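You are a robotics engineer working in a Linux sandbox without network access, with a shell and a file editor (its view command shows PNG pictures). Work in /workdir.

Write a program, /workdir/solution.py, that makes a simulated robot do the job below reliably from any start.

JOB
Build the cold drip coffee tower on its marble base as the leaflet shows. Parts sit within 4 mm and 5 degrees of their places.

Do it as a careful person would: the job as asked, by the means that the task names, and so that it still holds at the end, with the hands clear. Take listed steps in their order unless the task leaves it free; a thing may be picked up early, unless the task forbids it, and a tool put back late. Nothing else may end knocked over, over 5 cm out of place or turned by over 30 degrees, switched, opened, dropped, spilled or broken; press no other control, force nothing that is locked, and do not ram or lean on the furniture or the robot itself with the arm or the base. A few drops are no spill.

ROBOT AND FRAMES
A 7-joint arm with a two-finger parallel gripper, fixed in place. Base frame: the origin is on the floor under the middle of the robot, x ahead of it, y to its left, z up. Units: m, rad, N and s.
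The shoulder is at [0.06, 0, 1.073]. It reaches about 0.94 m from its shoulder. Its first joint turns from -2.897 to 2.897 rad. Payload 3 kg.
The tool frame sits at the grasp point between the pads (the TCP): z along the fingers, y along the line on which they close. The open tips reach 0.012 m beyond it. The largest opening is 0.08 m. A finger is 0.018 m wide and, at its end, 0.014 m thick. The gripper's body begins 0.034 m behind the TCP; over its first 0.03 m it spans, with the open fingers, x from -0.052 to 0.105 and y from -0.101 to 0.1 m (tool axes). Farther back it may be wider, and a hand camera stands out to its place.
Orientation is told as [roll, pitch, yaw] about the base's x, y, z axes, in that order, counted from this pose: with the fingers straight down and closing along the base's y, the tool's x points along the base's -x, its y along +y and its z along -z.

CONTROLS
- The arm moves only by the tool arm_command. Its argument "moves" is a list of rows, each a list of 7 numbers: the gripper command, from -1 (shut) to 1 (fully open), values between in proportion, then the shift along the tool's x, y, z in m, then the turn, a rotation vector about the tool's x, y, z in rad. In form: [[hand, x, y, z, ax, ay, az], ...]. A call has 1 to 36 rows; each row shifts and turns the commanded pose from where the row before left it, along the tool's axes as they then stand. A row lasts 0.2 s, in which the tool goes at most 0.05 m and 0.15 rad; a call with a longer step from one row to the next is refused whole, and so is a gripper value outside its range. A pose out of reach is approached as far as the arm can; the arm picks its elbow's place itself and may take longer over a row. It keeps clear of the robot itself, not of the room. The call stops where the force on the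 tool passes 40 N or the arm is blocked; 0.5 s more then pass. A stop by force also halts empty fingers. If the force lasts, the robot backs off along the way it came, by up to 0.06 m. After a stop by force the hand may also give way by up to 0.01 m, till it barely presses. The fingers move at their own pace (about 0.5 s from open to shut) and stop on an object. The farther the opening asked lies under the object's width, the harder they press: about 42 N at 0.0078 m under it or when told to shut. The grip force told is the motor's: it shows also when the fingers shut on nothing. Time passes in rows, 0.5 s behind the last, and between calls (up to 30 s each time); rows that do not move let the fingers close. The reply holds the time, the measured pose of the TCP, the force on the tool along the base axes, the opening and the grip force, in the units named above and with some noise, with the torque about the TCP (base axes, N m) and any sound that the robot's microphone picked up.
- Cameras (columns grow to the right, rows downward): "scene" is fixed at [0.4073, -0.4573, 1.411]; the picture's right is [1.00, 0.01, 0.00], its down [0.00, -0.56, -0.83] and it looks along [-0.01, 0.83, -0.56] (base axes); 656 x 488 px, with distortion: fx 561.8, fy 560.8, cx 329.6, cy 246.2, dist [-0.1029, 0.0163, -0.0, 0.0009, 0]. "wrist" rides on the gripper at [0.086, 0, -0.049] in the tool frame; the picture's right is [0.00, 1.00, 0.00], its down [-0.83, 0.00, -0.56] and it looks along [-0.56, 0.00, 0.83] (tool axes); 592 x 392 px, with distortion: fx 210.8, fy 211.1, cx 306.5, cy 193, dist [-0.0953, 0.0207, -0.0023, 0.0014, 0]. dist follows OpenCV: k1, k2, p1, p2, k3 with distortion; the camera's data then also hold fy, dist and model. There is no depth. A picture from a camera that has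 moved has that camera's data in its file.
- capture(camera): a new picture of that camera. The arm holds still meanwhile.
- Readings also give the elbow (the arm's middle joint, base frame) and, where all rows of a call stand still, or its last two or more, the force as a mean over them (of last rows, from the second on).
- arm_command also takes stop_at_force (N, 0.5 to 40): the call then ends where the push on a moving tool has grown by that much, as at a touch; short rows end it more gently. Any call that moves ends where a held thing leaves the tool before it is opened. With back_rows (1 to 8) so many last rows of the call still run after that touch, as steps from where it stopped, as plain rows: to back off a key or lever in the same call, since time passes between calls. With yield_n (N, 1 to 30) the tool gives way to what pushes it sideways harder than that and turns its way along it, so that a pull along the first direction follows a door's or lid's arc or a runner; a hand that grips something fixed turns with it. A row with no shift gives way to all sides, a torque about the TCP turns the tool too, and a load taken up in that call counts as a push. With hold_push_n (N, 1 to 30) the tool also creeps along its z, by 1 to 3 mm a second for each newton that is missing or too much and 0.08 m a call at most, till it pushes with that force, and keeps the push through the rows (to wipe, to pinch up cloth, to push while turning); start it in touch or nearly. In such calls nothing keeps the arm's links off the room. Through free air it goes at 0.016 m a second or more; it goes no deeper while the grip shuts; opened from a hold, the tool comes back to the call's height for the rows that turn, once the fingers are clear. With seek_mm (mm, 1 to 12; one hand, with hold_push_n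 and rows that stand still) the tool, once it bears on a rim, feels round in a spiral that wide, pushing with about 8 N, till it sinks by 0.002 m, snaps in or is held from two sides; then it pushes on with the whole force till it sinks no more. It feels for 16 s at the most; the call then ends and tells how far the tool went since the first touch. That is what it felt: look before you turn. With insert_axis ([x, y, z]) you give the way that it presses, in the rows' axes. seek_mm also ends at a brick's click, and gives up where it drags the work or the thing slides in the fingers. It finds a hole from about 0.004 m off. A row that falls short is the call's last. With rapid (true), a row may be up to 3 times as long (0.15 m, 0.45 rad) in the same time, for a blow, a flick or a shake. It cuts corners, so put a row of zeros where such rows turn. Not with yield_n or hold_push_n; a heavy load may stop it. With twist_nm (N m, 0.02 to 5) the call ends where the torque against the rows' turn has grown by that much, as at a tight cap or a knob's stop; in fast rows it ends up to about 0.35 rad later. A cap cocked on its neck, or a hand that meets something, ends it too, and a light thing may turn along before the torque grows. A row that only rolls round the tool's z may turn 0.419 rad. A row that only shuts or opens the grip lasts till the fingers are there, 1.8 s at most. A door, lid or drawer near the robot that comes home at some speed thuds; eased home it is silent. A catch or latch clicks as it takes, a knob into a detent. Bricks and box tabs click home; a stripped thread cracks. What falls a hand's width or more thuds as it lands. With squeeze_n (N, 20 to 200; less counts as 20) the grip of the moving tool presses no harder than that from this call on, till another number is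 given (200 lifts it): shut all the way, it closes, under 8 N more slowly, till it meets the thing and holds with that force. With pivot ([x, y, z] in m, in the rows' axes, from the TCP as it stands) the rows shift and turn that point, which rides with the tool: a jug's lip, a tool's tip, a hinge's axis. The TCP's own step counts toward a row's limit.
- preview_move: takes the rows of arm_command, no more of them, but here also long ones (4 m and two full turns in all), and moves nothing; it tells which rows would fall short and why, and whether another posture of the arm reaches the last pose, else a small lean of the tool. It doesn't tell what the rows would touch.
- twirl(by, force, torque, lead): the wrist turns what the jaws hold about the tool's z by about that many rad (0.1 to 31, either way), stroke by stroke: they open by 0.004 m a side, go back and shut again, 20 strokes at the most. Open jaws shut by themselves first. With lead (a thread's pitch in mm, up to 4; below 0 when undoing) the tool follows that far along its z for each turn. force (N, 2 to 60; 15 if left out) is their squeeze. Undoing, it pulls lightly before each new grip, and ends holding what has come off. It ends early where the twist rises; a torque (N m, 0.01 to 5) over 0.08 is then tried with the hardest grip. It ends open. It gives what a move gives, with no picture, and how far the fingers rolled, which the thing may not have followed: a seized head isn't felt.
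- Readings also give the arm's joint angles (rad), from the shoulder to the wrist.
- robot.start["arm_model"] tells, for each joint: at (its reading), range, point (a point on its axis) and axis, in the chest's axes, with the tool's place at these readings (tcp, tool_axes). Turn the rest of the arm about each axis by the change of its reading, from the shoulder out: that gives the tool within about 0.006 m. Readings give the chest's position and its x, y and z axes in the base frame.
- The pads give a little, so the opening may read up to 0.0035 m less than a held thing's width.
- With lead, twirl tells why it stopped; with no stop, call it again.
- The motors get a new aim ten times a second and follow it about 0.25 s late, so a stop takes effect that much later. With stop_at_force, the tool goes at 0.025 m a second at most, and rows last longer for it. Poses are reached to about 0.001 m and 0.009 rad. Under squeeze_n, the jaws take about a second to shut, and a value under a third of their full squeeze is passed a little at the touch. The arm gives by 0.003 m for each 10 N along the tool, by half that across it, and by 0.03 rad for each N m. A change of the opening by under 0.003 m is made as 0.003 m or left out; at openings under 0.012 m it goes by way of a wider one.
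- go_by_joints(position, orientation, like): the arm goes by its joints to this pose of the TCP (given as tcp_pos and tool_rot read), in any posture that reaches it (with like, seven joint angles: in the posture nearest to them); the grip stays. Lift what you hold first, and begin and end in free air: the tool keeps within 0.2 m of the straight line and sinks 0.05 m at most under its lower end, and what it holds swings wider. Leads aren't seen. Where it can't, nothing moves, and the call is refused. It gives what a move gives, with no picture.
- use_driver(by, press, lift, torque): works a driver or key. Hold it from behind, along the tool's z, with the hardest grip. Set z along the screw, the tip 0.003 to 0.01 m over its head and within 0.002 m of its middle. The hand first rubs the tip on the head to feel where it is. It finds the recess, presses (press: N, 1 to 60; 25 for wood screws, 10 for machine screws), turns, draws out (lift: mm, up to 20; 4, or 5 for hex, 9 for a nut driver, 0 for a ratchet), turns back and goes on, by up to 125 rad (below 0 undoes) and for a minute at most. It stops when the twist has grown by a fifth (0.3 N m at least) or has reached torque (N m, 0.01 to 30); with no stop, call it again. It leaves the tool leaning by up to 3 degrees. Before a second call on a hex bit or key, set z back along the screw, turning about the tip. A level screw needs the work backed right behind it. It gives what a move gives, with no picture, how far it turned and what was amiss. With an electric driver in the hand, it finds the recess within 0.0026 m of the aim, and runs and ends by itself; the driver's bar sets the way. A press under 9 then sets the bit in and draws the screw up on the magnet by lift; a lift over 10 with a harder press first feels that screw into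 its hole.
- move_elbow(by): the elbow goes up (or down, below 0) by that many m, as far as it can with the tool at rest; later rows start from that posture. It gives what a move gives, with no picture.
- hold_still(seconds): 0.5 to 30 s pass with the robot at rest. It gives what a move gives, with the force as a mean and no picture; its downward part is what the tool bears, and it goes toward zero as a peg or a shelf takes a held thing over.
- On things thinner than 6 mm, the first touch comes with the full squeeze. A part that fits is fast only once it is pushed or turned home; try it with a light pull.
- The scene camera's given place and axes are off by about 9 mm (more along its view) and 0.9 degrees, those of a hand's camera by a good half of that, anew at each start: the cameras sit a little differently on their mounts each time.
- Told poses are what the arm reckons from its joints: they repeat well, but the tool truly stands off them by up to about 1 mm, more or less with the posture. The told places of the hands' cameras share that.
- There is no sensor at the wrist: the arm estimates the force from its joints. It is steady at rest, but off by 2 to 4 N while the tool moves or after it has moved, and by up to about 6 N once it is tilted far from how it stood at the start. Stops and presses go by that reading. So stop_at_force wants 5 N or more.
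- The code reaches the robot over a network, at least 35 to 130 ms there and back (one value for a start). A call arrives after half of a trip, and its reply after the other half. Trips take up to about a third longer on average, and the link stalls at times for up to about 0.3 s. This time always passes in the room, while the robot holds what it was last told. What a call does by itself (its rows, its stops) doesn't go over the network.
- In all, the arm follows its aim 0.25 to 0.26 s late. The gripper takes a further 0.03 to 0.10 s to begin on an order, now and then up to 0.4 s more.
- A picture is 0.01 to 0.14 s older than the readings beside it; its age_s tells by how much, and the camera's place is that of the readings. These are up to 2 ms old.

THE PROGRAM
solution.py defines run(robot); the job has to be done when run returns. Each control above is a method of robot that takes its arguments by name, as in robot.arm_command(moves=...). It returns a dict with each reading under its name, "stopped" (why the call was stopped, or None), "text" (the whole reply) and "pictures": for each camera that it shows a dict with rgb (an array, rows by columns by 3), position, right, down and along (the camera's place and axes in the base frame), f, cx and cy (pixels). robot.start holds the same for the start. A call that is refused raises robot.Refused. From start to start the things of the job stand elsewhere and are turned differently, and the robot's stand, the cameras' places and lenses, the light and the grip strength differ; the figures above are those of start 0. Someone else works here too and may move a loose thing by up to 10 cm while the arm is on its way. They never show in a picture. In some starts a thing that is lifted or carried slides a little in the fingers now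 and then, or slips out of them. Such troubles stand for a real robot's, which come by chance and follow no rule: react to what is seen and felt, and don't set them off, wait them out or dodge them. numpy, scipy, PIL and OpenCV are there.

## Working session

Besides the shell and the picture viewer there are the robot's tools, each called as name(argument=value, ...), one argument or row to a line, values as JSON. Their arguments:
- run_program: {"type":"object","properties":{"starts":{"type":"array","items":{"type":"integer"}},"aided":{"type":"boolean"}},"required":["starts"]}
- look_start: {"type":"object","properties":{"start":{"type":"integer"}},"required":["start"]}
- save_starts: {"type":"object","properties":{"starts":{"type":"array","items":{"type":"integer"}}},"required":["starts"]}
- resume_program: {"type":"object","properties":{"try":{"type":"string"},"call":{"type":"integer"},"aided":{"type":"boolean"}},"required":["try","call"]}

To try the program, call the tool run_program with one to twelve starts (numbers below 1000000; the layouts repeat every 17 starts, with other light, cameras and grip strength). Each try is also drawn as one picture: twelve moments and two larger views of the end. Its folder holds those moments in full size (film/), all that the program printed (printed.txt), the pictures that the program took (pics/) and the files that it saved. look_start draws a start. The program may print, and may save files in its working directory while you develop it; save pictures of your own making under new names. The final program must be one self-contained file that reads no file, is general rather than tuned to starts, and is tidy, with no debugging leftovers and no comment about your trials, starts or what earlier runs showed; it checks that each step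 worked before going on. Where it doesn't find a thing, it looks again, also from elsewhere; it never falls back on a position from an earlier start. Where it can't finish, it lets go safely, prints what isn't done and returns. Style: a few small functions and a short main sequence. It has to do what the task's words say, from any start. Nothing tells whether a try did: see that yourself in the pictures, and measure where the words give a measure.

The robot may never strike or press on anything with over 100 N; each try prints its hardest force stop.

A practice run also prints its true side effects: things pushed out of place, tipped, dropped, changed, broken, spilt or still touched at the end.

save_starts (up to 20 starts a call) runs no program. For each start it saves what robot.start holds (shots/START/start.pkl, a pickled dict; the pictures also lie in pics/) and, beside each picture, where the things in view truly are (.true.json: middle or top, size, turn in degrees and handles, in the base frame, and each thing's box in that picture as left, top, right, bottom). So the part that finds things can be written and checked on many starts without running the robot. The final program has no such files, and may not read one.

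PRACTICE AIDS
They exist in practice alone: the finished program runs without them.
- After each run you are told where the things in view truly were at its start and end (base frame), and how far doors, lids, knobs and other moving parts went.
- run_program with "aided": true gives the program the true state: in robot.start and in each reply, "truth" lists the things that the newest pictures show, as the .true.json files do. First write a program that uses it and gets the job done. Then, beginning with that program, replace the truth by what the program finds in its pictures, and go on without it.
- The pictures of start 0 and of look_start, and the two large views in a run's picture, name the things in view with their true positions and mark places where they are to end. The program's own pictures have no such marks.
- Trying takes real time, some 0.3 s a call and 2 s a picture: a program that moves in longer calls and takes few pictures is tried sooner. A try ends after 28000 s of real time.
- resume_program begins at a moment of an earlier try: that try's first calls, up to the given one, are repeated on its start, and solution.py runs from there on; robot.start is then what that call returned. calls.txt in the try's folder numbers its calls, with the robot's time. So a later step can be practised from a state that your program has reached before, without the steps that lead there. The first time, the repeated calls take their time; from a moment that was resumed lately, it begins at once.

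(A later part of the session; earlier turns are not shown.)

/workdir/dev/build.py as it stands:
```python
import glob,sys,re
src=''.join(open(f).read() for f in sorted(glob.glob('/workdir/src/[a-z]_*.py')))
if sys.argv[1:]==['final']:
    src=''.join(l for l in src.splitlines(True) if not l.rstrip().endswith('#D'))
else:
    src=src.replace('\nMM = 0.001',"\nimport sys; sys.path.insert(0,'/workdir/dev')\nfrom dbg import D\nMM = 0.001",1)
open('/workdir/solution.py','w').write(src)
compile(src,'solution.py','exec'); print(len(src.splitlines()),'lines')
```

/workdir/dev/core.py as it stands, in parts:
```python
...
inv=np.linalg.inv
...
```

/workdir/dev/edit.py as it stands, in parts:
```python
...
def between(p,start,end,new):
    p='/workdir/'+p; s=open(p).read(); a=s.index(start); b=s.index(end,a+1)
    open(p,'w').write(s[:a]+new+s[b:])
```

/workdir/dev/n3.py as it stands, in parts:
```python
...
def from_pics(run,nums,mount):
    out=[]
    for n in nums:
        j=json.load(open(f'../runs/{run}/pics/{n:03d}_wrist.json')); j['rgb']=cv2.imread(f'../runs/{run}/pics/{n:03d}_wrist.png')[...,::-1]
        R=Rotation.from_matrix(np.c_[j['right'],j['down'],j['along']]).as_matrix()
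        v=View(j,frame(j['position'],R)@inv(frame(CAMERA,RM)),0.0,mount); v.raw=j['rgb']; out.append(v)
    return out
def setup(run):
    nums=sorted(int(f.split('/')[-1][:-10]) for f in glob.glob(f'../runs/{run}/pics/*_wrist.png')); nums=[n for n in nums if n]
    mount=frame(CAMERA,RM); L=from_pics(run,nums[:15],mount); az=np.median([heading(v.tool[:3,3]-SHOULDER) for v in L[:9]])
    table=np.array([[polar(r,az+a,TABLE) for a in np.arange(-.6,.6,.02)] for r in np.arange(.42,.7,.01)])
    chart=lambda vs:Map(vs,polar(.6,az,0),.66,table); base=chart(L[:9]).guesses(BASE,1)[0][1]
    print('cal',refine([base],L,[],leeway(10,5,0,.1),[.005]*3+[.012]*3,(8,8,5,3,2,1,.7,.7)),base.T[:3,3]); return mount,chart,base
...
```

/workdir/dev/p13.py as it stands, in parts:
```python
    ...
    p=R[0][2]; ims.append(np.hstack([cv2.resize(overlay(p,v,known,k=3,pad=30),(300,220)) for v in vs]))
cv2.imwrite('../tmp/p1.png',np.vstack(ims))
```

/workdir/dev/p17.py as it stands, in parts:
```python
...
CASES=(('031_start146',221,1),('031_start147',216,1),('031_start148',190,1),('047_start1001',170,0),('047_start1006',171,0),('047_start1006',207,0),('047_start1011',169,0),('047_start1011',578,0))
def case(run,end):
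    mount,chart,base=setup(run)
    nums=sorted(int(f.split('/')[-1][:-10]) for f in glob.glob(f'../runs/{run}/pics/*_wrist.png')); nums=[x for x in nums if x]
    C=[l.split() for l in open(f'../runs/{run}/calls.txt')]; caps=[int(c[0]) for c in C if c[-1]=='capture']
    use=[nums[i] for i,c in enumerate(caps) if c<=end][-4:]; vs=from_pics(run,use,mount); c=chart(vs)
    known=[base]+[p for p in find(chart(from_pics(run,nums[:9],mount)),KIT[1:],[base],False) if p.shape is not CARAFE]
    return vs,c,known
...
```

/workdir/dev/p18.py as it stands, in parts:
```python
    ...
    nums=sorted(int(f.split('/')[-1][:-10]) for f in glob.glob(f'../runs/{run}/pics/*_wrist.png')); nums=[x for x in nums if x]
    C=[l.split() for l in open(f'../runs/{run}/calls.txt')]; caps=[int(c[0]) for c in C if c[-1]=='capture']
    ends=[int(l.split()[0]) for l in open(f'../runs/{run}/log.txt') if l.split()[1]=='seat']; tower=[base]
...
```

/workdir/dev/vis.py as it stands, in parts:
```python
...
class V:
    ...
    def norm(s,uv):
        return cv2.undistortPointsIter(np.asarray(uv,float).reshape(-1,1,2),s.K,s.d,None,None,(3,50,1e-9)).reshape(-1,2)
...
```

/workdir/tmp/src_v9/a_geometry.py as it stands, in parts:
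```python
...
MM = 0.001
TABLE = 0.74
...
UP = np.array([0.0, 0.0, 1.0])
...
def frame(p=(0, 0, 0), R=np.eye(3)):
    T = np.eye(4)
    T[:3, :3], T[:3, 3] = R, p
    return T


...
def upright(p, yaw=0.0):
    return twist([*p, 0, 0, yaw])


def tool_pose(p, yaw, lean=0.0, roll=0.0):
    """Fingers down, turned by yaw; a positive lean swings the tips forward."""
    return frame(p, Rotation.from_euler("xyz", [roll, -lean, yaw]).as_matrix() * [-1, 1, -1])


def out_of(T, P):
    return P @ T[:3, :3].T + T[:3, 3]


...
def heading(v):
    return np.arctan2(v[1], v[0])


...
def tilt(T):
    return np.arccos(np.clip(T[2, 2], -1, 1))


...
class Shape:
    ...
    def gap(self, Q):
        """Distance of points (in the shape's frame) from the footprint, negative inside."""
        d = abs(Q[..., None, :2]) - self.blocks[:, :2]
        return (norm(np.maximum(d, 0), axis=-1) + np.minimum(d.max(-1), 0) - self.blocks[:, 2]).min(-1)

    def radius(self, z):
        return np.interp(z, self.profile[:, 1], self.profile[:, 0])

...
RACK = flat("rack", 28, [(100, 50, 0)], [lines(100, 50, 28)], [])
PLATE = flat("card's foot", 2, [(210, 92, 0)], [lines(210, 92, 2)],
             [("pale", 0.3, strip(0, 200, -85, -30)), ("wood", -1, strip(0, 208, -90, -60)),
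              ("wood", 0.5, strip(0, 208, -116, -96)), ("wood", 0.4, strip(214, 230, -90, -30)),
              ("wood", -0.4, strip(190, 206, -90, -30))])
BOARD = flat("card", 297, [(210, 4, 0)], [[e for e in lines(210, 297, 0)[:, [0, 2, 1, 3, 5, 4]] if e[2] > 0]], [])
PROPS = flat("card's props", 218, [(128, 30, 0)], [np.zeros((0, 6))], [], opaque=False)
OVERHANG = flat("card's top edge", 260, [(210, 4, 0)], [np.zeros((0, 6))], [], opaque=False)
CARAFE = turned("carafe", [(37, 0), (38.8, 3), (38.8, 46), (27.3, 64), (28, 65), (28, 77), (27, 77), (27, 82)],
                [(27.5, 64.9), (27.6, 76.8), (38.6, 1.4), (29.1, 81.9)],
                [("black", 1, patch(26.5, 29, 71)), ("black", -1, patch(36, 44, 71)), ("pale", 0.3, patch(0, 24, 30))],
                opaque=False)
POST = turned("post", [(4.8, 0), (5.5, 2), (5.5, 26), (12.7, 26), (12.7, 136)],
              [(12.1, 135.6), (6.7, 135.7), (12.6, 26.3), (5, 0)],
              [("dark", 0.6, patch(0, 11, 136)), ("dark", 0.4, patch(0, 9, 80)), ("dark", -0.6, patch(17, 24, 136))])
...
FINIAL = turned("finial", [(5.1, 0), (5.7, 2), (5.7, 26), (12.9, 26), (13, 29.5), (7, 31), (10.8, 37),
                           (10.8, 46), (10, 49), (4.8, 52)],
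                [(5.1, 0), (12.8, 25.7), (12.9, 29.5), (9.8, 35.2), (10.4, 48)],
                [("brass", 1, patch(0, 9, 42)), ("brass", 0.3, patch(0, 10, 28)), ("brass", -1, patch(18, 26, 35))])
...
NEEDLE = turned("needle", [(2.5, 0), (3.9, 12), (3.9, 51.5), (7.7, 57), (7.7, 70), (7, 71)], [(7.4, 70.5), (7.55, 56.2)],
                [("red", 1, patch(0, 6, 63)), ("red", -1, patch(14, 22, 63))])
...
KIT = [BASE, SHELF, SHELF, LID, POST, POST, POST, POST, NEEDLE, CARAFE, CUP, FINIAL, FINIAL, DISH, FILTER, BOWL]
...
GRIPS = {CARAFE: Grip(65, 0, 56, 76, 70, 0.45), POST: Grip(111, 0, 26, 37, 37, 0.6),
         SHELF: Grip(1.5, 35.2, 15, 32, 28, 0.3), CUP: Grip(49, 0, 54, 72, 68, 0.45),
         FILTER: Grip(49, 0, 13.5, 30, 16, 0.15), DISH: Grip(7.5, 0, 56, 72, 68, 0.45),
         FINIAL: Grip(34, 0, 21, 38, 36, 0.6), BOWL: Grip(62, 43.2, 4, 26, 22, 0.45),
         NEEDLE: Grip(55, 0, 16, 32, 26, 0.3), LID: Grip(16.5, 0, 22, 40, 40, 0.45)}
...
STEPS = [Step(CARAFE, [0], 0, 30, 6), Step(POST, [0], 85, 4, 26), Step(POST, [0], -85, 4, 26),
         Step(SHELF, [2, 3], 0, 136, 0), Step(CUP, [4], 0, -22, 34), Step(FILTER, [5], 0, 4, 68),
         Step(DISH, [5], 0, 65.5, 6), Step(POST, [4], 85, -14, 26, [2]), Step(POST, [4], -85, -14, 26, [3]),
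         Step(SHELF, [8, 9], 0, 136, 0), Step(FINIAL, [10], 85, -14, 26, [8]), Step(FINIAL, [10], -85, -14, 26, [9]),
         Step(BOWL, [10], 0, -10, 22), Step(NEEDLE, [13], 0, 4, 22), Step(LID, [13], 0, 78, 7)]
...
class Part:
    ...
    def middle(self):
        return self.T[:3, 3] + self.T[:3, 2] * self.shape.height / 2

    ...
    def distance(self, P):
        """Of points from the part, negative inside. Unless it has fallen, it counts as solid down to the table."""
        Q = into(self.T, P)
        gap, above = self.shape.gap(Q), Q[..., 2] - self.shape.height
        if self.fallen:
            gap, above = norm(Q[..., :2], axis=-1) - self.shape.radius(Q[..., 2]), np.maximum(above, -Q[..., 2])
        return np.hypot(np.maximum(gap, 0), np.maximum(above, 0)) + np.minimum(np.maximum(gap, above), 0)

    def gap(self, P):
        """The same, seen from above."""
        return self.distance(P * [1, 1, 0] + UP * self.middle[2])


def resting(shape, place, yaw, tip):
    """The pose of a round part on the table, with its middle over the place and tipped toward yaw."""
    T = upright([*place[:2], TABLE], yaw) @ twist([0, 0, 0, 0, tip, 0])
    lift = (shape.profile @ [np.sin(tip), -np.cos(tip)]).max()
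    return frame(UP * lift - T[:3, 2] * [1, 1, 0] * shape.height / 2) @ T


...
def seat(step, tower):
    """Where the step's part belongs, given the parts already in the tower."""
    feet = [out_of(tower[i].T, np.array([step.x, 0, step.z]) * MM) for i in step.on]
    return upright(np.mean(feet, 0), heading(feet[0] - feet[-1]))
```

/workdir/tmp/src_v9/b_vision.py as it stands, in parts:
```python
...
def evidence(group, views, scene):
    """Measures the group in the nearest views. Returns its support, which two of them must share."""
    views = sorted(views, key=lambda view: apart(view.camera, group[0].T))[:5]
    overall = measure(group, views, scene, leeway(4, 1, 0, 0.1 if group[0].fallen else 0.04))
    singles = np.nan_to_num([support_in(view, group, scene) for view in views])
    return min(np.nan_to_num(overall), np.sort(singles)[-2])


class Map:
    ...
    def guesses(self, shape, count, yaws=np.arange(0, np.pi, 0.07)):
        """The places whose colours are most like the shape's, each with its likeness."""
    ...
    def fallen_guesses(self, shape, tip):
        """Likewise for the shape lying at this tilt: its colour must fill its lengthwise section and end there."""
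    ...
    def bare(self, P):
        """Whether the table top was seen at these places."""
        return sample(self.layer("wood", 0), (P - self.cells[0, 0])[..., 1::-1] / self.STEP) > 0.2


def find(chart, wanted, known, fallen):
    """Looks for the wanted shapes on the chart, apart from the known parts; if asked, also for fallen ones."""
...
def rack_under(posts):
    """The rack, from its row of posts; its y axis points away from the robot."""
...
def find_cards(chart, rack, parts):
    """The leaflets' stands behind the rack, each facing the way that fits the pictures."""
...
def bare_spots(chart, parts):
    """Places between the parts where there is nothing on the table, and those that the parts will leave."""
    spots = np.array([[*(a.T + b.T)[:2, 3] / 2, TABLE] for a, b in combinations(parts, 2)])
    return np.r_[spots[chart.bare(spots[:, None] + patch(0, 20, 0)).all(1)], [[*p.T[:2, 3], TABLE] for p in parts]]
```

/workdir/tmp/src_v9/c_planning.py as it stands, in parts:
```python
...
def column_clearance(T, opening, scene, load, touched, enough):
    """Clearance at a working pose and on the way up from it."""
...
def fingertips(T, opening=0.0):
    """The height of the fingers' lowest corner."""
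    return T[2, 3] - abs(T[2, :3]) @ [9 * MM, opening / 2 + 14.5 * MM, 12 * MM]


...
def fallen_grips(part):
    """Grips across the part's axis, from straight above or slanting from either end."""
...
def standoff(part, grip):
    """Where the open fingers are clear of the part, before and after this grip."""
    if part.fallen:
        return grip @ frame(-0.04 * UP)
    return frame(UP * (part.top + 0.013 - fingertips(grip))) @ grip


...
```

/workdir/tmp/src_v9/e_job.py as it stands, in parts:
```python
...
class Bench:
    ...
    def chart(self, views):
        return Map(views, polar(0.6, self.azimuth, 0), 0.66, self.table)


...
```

```bash
cd /workdir/dev && cat > p19.py <<'EOF'
from n3 import *
run='050_start219'; mount,chart,base=setup(run)
nums=sorted(int(f.split('/')[-1][:-10]) for f in glob.glob(f'../runs/{run}/pics/*_wrist.png')); nums=[x for x in nums if x]
C=[l.split() for l in open(f'../runs/{run}/calls.txt')]; caps=[int(c[0]) for c in C if c[-1]=='capture']
pic=lambda cs:from_pics(run,[nums[caps.index(c)] for c in cs],mount)
c0=chart(from_pics(run,nums[:9],mount)); loose=find(c0,KIT[1:],[base],False)
rack=rack_under([p for p in loose if p.shape is POST]); fixed=[rack]+find_cards(c0,rack,loose+[base]); spots=bare_spots(c0,loose)
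vs=pic([121,125,129,133]); at=pic([103])[0].tool[:3,3]
taken=min([p for p in loose if p.shape is POST],key=lambda p:norm(p.T[:2,3]-at[:2])); loose.remove(taken); loose=[p for p in loose if p.shape is not CARAFE]
tower=[base,Part(CARAFE,seat(STEPS[0],[base]))]
F=find(chart(vs),[POST],tower+loose,True); q=F[0]; print('post',q.middle,np.degrees(heading(q.T[:,2])),np.degrees(tilt(q.T)),'hand',vs[0].tool[:3,3])
pickle.dump(([(p.shape.name,p.T) for p in tower],[(p.shape.name,p.T) for p in loose+[q]],[(p.shape.name,p.T) for p in fixed],spots),open('../tmp/s219.pkl','wb'))
for p in tower+loose+fixed: print(p.shape.name,round(p.distance(out_of(q.T,POST.edges[:,:3])).min()*1000),end='; ')
cv2.imwrite('../tmp/p1.png',np.vstack([np.hstack([v.raw[...,::-1] for v in vs[:2]]),np.hstack([v.raw[...,::-1] for v in vs[2:]])]))
EOF
OMP_NUM_THREADS=1 timeout 560 python3 p19.py
```

```text
cal 0.6889261996126097 [0.2757 0.5615 0.7383]
post [0.3915 0.5373 0.7513] -125.75305225285659 89.95437383553924 hand [0.4467 0.5434 0.9984]
base 7; carafe 59; dish 323; needle 292; filter 250; finial 80; shelf 146; finial 36; lid 397; post 320; shelf 152; post 270; post 220; cup 220; bowl 301; rack 147; card's foot 81; card 79; card's props 203; card's top edge 179; card's foot 45; card 185; card's props 119; card's top edge 76; 
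```

View /workdir/tmp/p1.png

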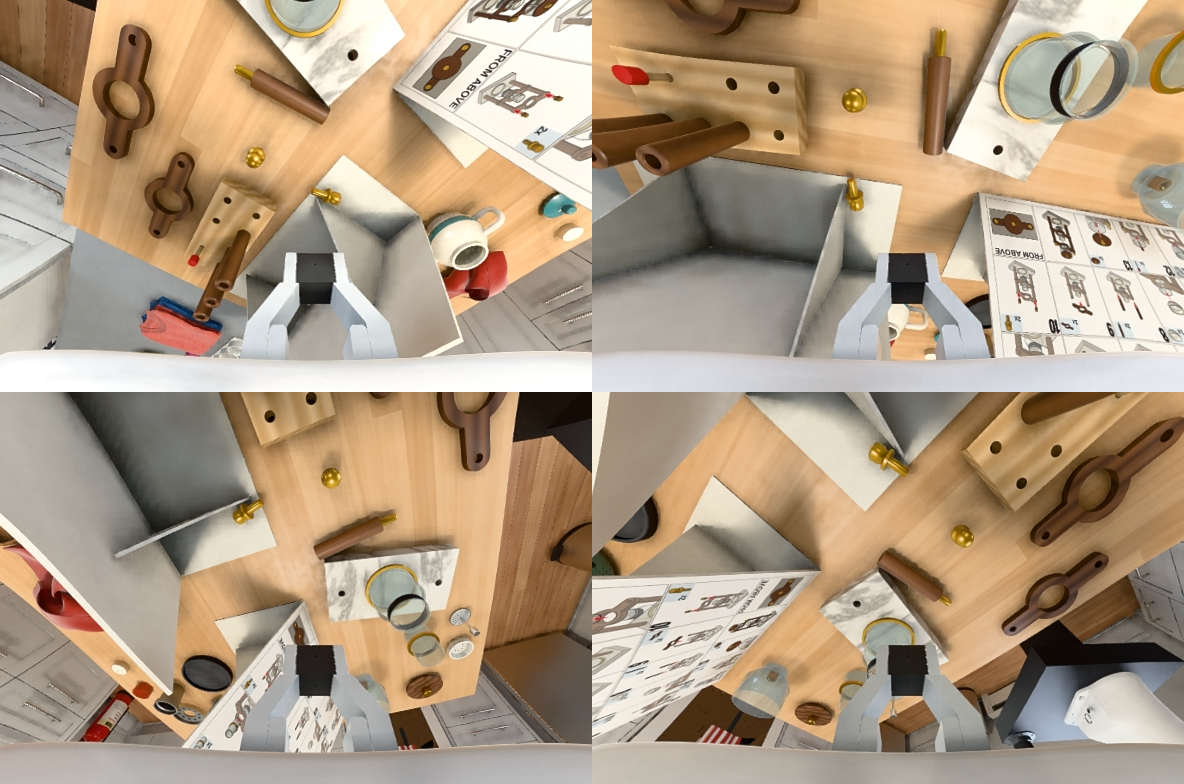

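```bash
cd /workdir/dev && cat > p20.py <<'EOF'
# lying posts: candidates of both senses
from p17 import *
for run,end,mid in (('050_start219',133,(.377,.516)),('031_start146',221,(.274,.516)),('031_start147',216,(.018,.637)),('031_start148',190,(.535,.243)))+tuple((r,e,(9,9)) for r,e,t in CASES if not t)*(len(sys.argv)>1):
    vs,c,known=case(run,end)
    L=sorted((g for g in c.fallen_guesses(POST,1.57) if all(o.gap(g[1].middle)>POST.blocks[0,2]/2 for o in known)),key=lambda g:-g[0])[:60]
    R=sorted(((evidence([p],vs,known),l,p) for l,p in L),key=lambda r:-r[0]*r[1])
    print(run,' | '.join('s%.2f l%.2f d%.0f h%.0f'%(s,l,norm(p.middle[:2]-mid)*1000,np.degrees(heading(p.T[:,2]))) for s,l,p in R[:4]),flush=True)
EOF
OMP_NUM_THREADS=1 timeout 560 python3 p20.py | grep -v ^cal; sed -n '/def fallen_guesses/,/def bare/p' ../src/b_vision.py
```

```text
050_start219 s0.51 l0.51 d26 h-126 | s0.28 l0.55 d3 h50 | s0.28 l0.48 d7 h-126 | s0.28 l0.43 d3 h50
031_start146 s0.52 l0.55 d1 h153 | s0.45 l0.54 d25 h-28 | s0.41 l0.39 d6 h153 | s0.33 l0.40 d6 h-27
031_start147 s0.35 l0.47 d6 h-3 | s0.27 l0.48 d27 h177 | s0.30 l0.36 d27 h177 | s0.28 l0.34 d17 h-3
031_start148 s0.48 l0.44 d0 h-36 | s0.35 l0.54 d1 h143 | s0.40 l0.45 d26 h144 | s0.18 l0.55 d25 h-45
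    def fallen_guesses(self, shape, tip):
        """Likewise for the shape lying at this tilt: its colour must fill its lengthwise section and end there."""
        T, paint = frame(-UP * TABLE) @ resting(shape, (0, 0), 0, tip), []
        colour = {POST: "walnut", FINIAL: "brass", NEEDLE: "red"}.get(shape, "pale")
        for z in np.array_split(np.arange(MM, shape.height, 2 * MM)[:, None], 4):
            inside, beside = shape.radius(z) * np.linspace(-0.8, 0.8, 9), shape.radius(z) + [5 * MM, 9 * MM]
            plain = shape is NEEDLE and z.mean() < GRIPS[NEEDLE].tips * MM      # only its knob is red
            paint += [(colour, weight, out_of(T, np.dstack([0 * y, y, z + 0 * y]).reshape(-1, 3)))
                      for weight, y in ((-0.5 if plain else 1, inside), (-1, np.c_[beside, -beside]))]
        section = replace(shape, profile=None, paint=paint)
        return [(likeness, Part(shape, resting(shape, spot.T[:3, 3], yaw, tip)))
                for yaw in np.arange(24) * np.pi / 12 for likeness, spot in self.guesses(section, 20, [yaw])]

    def bare(self, P):
```

```bash
cd /workdir && cat > /tmp/e1.py <<'EOF'
import sys; sys.path.insert(0,'/workdir/dev')
from edit import *
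between('src/b_vision.py','        T, paint = frame(-UP * TABLE) @ resting','    def bare(self','''        T, paint = frame(-UP * TABLE) @ resting(shape, (0, 0), 0, tip), []
        colours = {POST: ["brass"] + ["walnut"] * 4, FINIAL: ["brass"] * 4, NEEDLE: ["red"] * 4}.get(shape, ["pale"] * 4)
        for colour, z in zip(colours, np.array_split(np.arange(MM, shape.height, 2 * MM)[:, None], len(colours))):
            inside, beside = shape.radius(z) * np.linspace(-0.8, 0.8, 9), shape.radius(z) + [5 * MM, 9 * MM]
            plain = shape is NEEDLE and z.mean() < GRIPS[NEEDLE].tips * MM      # only its knob is red
            paint += [(colour, weight, out_of(T, np.dstack([0 * y, y, z + 0 * y]).reshape(-1, 3)))
                      for weight, y in ((-0.5 if plain else 1, inside), (-1, np.c_[beside, -beside]))]
        section, yaws = replace(shape, profile=None, paint=paint), np.radians(range(0, 360, 6 if shape is POST else 15))
        return [(likeness, Part(shape, resting(shape, spot.T[:3, 3], yaw, tip)))
                for yaw in yaws for likeness, spot in self.guesses(section, 20, [yaw])]

''')
EOF
python3 /tmp/e1.py; cd dev; time OMP_NUM_THREADS=1 timeout 560 python3 p20.py all | grep -v ^cal
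```

```text
050_start219 s0.61 l0.68 d1 h54 | s0.61 l0.57 d1 h54 | s0.51 l0.51 d26 h-126 | s0.60 l0.32 d1 h54
031_start146 s0.52 l0.62 d1 h153 | s0.52 l0.59 d1 h153 | s0.46 l0.54 d25 h-28 | s0.46 l0.53 d25 h-28
031_start147 s0.55 l0.53 d1 h-3 | s0.36 l0.53 d6 h-3 | s0.28 l0.47 d27 h177 | s0.27 l0.46 d27 h177
031_start148 s0.48 l0.66 d0 h-36 | s0.48 l0.59 d0 h-36 | s0.40 l0.56 d26 h144 | s0.40 l0.56 d26 h144
047_start1001 s0.32 l0.21 d12355 h135 | s0.34 l0.20 d12354 h135 | s0.31 l0.21 d12355 h-45 | s0.32 l0.19 d12355 h135
047_start1006 s0.23 l0.27 d12409 h-45 | s0.25 l0.22 d12410 h-45 | s0.22 l0.25 d12409 h-45 | s0.20 l0.23 d12042 h158
047_start1006 s0.20 l0.33 d12428 h-45 | s0.16 l0.38 d12440 h-32 | s0.17 l0.35 d12436 h-32 | s0.15 l0.38 d12433 h148
047_start1011 s0.36 l0.20 d12305 h-45 | s0.23 l0.26 d11984 h124 | s0.32 l0.17 d12309 h-45 | s0.27 l0.20 d12306 h135
047_start1011 s0.23 l0.27 d11474 h176 | s0.23 l0.27 d11475 h176 | s0.19 l0.31 d12161 h175 | s0.23 l0.24 d11968 h-36
real	2m35.450s
user	2m37.745s
sys	0m2.783s
```

```bash
cd /workdir/dev && sed -i 's/^cv2.imwrite.*//' p19.py && OMP_NUM_THREADS=1 timeout 560 python3 p19.py && cat > p21.py <<'EOF'
from off import *
BY={s.name:s for s in KIT+[RACK,PLATE,BOARD,PROPS,OVERHANG]}
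tower,loose,fixed,spots=pickle.load(open('../tmp/s219.pkl','rb')); tower,loose,fixed=([Part(BY[n],T) for n,T in L] for L in(tower,loose,fixed))
q=loose[-1]; scene=tower+loose+fixed
def room(T):
    load=Part(POST,inv(T)@q.T,True); return min(column_clearance(P,.037,scene,load,[q],-1) for P in(T,standoff(q,T)))
print(); print('present best',max(room(T) for T in fallen_grips(q)))
for z in (35,45,60,75,90,105,123):
    row=[]
    for roll in (-.75,-.5,-.25,0,.25,.5,.75):
        best=(-1,0)
        for lean,flip in product(1.57+np.arange(-9,10)*.1,(0,np.pi)):
            T=q.T@tool_pose(UP*z*MM,roll,lean)@upright([0,0,-4*MM],flip); lift=max(TABLE+1.5*MM-fingertips(T,.037),2*MM); T=frame(UP*lift)@T
            r=room(T)
            if r>best[0]: best=(r,lean,lift*-T[2,2])
        row.append('%5.0f/%.1f/%.0f'%(best[0]*1000,best[1],best[-1]*1000))
    print(z,*row,flush=True)
EOF
OMP_NUM_THREADS=1 timeout 560 python3 p21.py
```

```text
cal 0.6889261996126097 [0.2757 0.5615 0.7383]
post [0.3765 0.5165 0.7512] 54.244491827701246 89.95437383553924 hand [0.4467 0.5434 0.9984]
base 7; carafe 59; dish 323; needle 291; filter 248; finial 80; shelf 121; finial 36; lid 397; post 320; shelf 151; post 270; post 220; cup 220; bowl 302; rack 147; card's foot 90; card 86; card's props 219; card's top edge 203; card's foot 61; card 202; card's props 120; card's top edge 96; 
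present best -0.009235370784263935
35   -38/2.3/12   -29/2.1/12   -20/2.3/7   -31/0.9/2   -18/1.8/7     2/2.0/13   -11/1.6/14
45   -39/1.6/14   -34/2.4/10   -27/0.8/7   -25/0.8/2   -18/1.1/8    -0/2.0/13   -11/1.6/14
60   -39/1.6/14   -29/1.2/13   -17/0.9/7   -15/0.9/2   -16/1.2/8    -4/2.1/12   -11/1.6/14
75   -39/1.6/14   -22/1.4/13   -11/1.1/8   -11/1.1/2   -10/1.3/8    -8/1.5/12   -12/1.6/14
90   -39/1.6/14   -20/1.5/12   -14/1.5/7    -9/1.4/2    -8/1.3/8    -6/1.4/13   -12/1.6/14
105   -38/1.3/14   -19/1.6/12   -13/1.6/6   -12/1.2/2    -9/1.8/7    -0/1.5/12   -11/1.6/14
123   -35/1.3/14   -18/1.2/13   -12/1.1/8   -12/1.6/2   -10/1.5/7    -2/1.8/13   -11/1.6/14
```

View /workdir/tmp/p1.png

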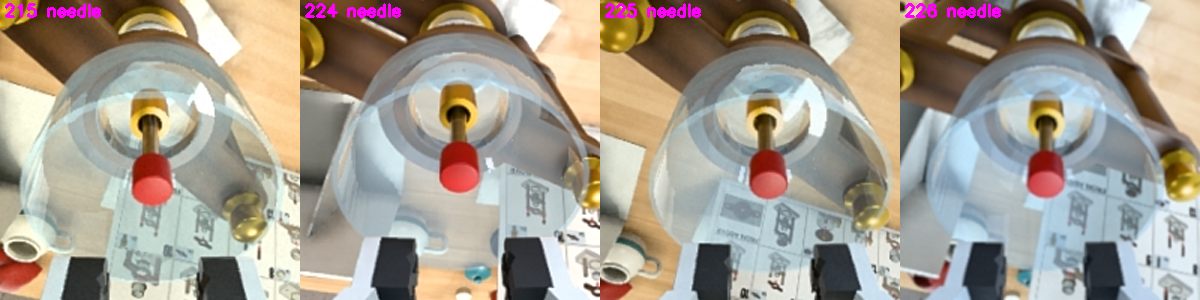

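```bash
cd /workdir && python3 dev/build.py final && python3 dev/lint.py && rm -rf tmp/src_v10 && cp -r src tmp/src_v10 && cp solution.py tmp/solution_v10.py
```

```text
1420 lines
long pick 25
[]
```

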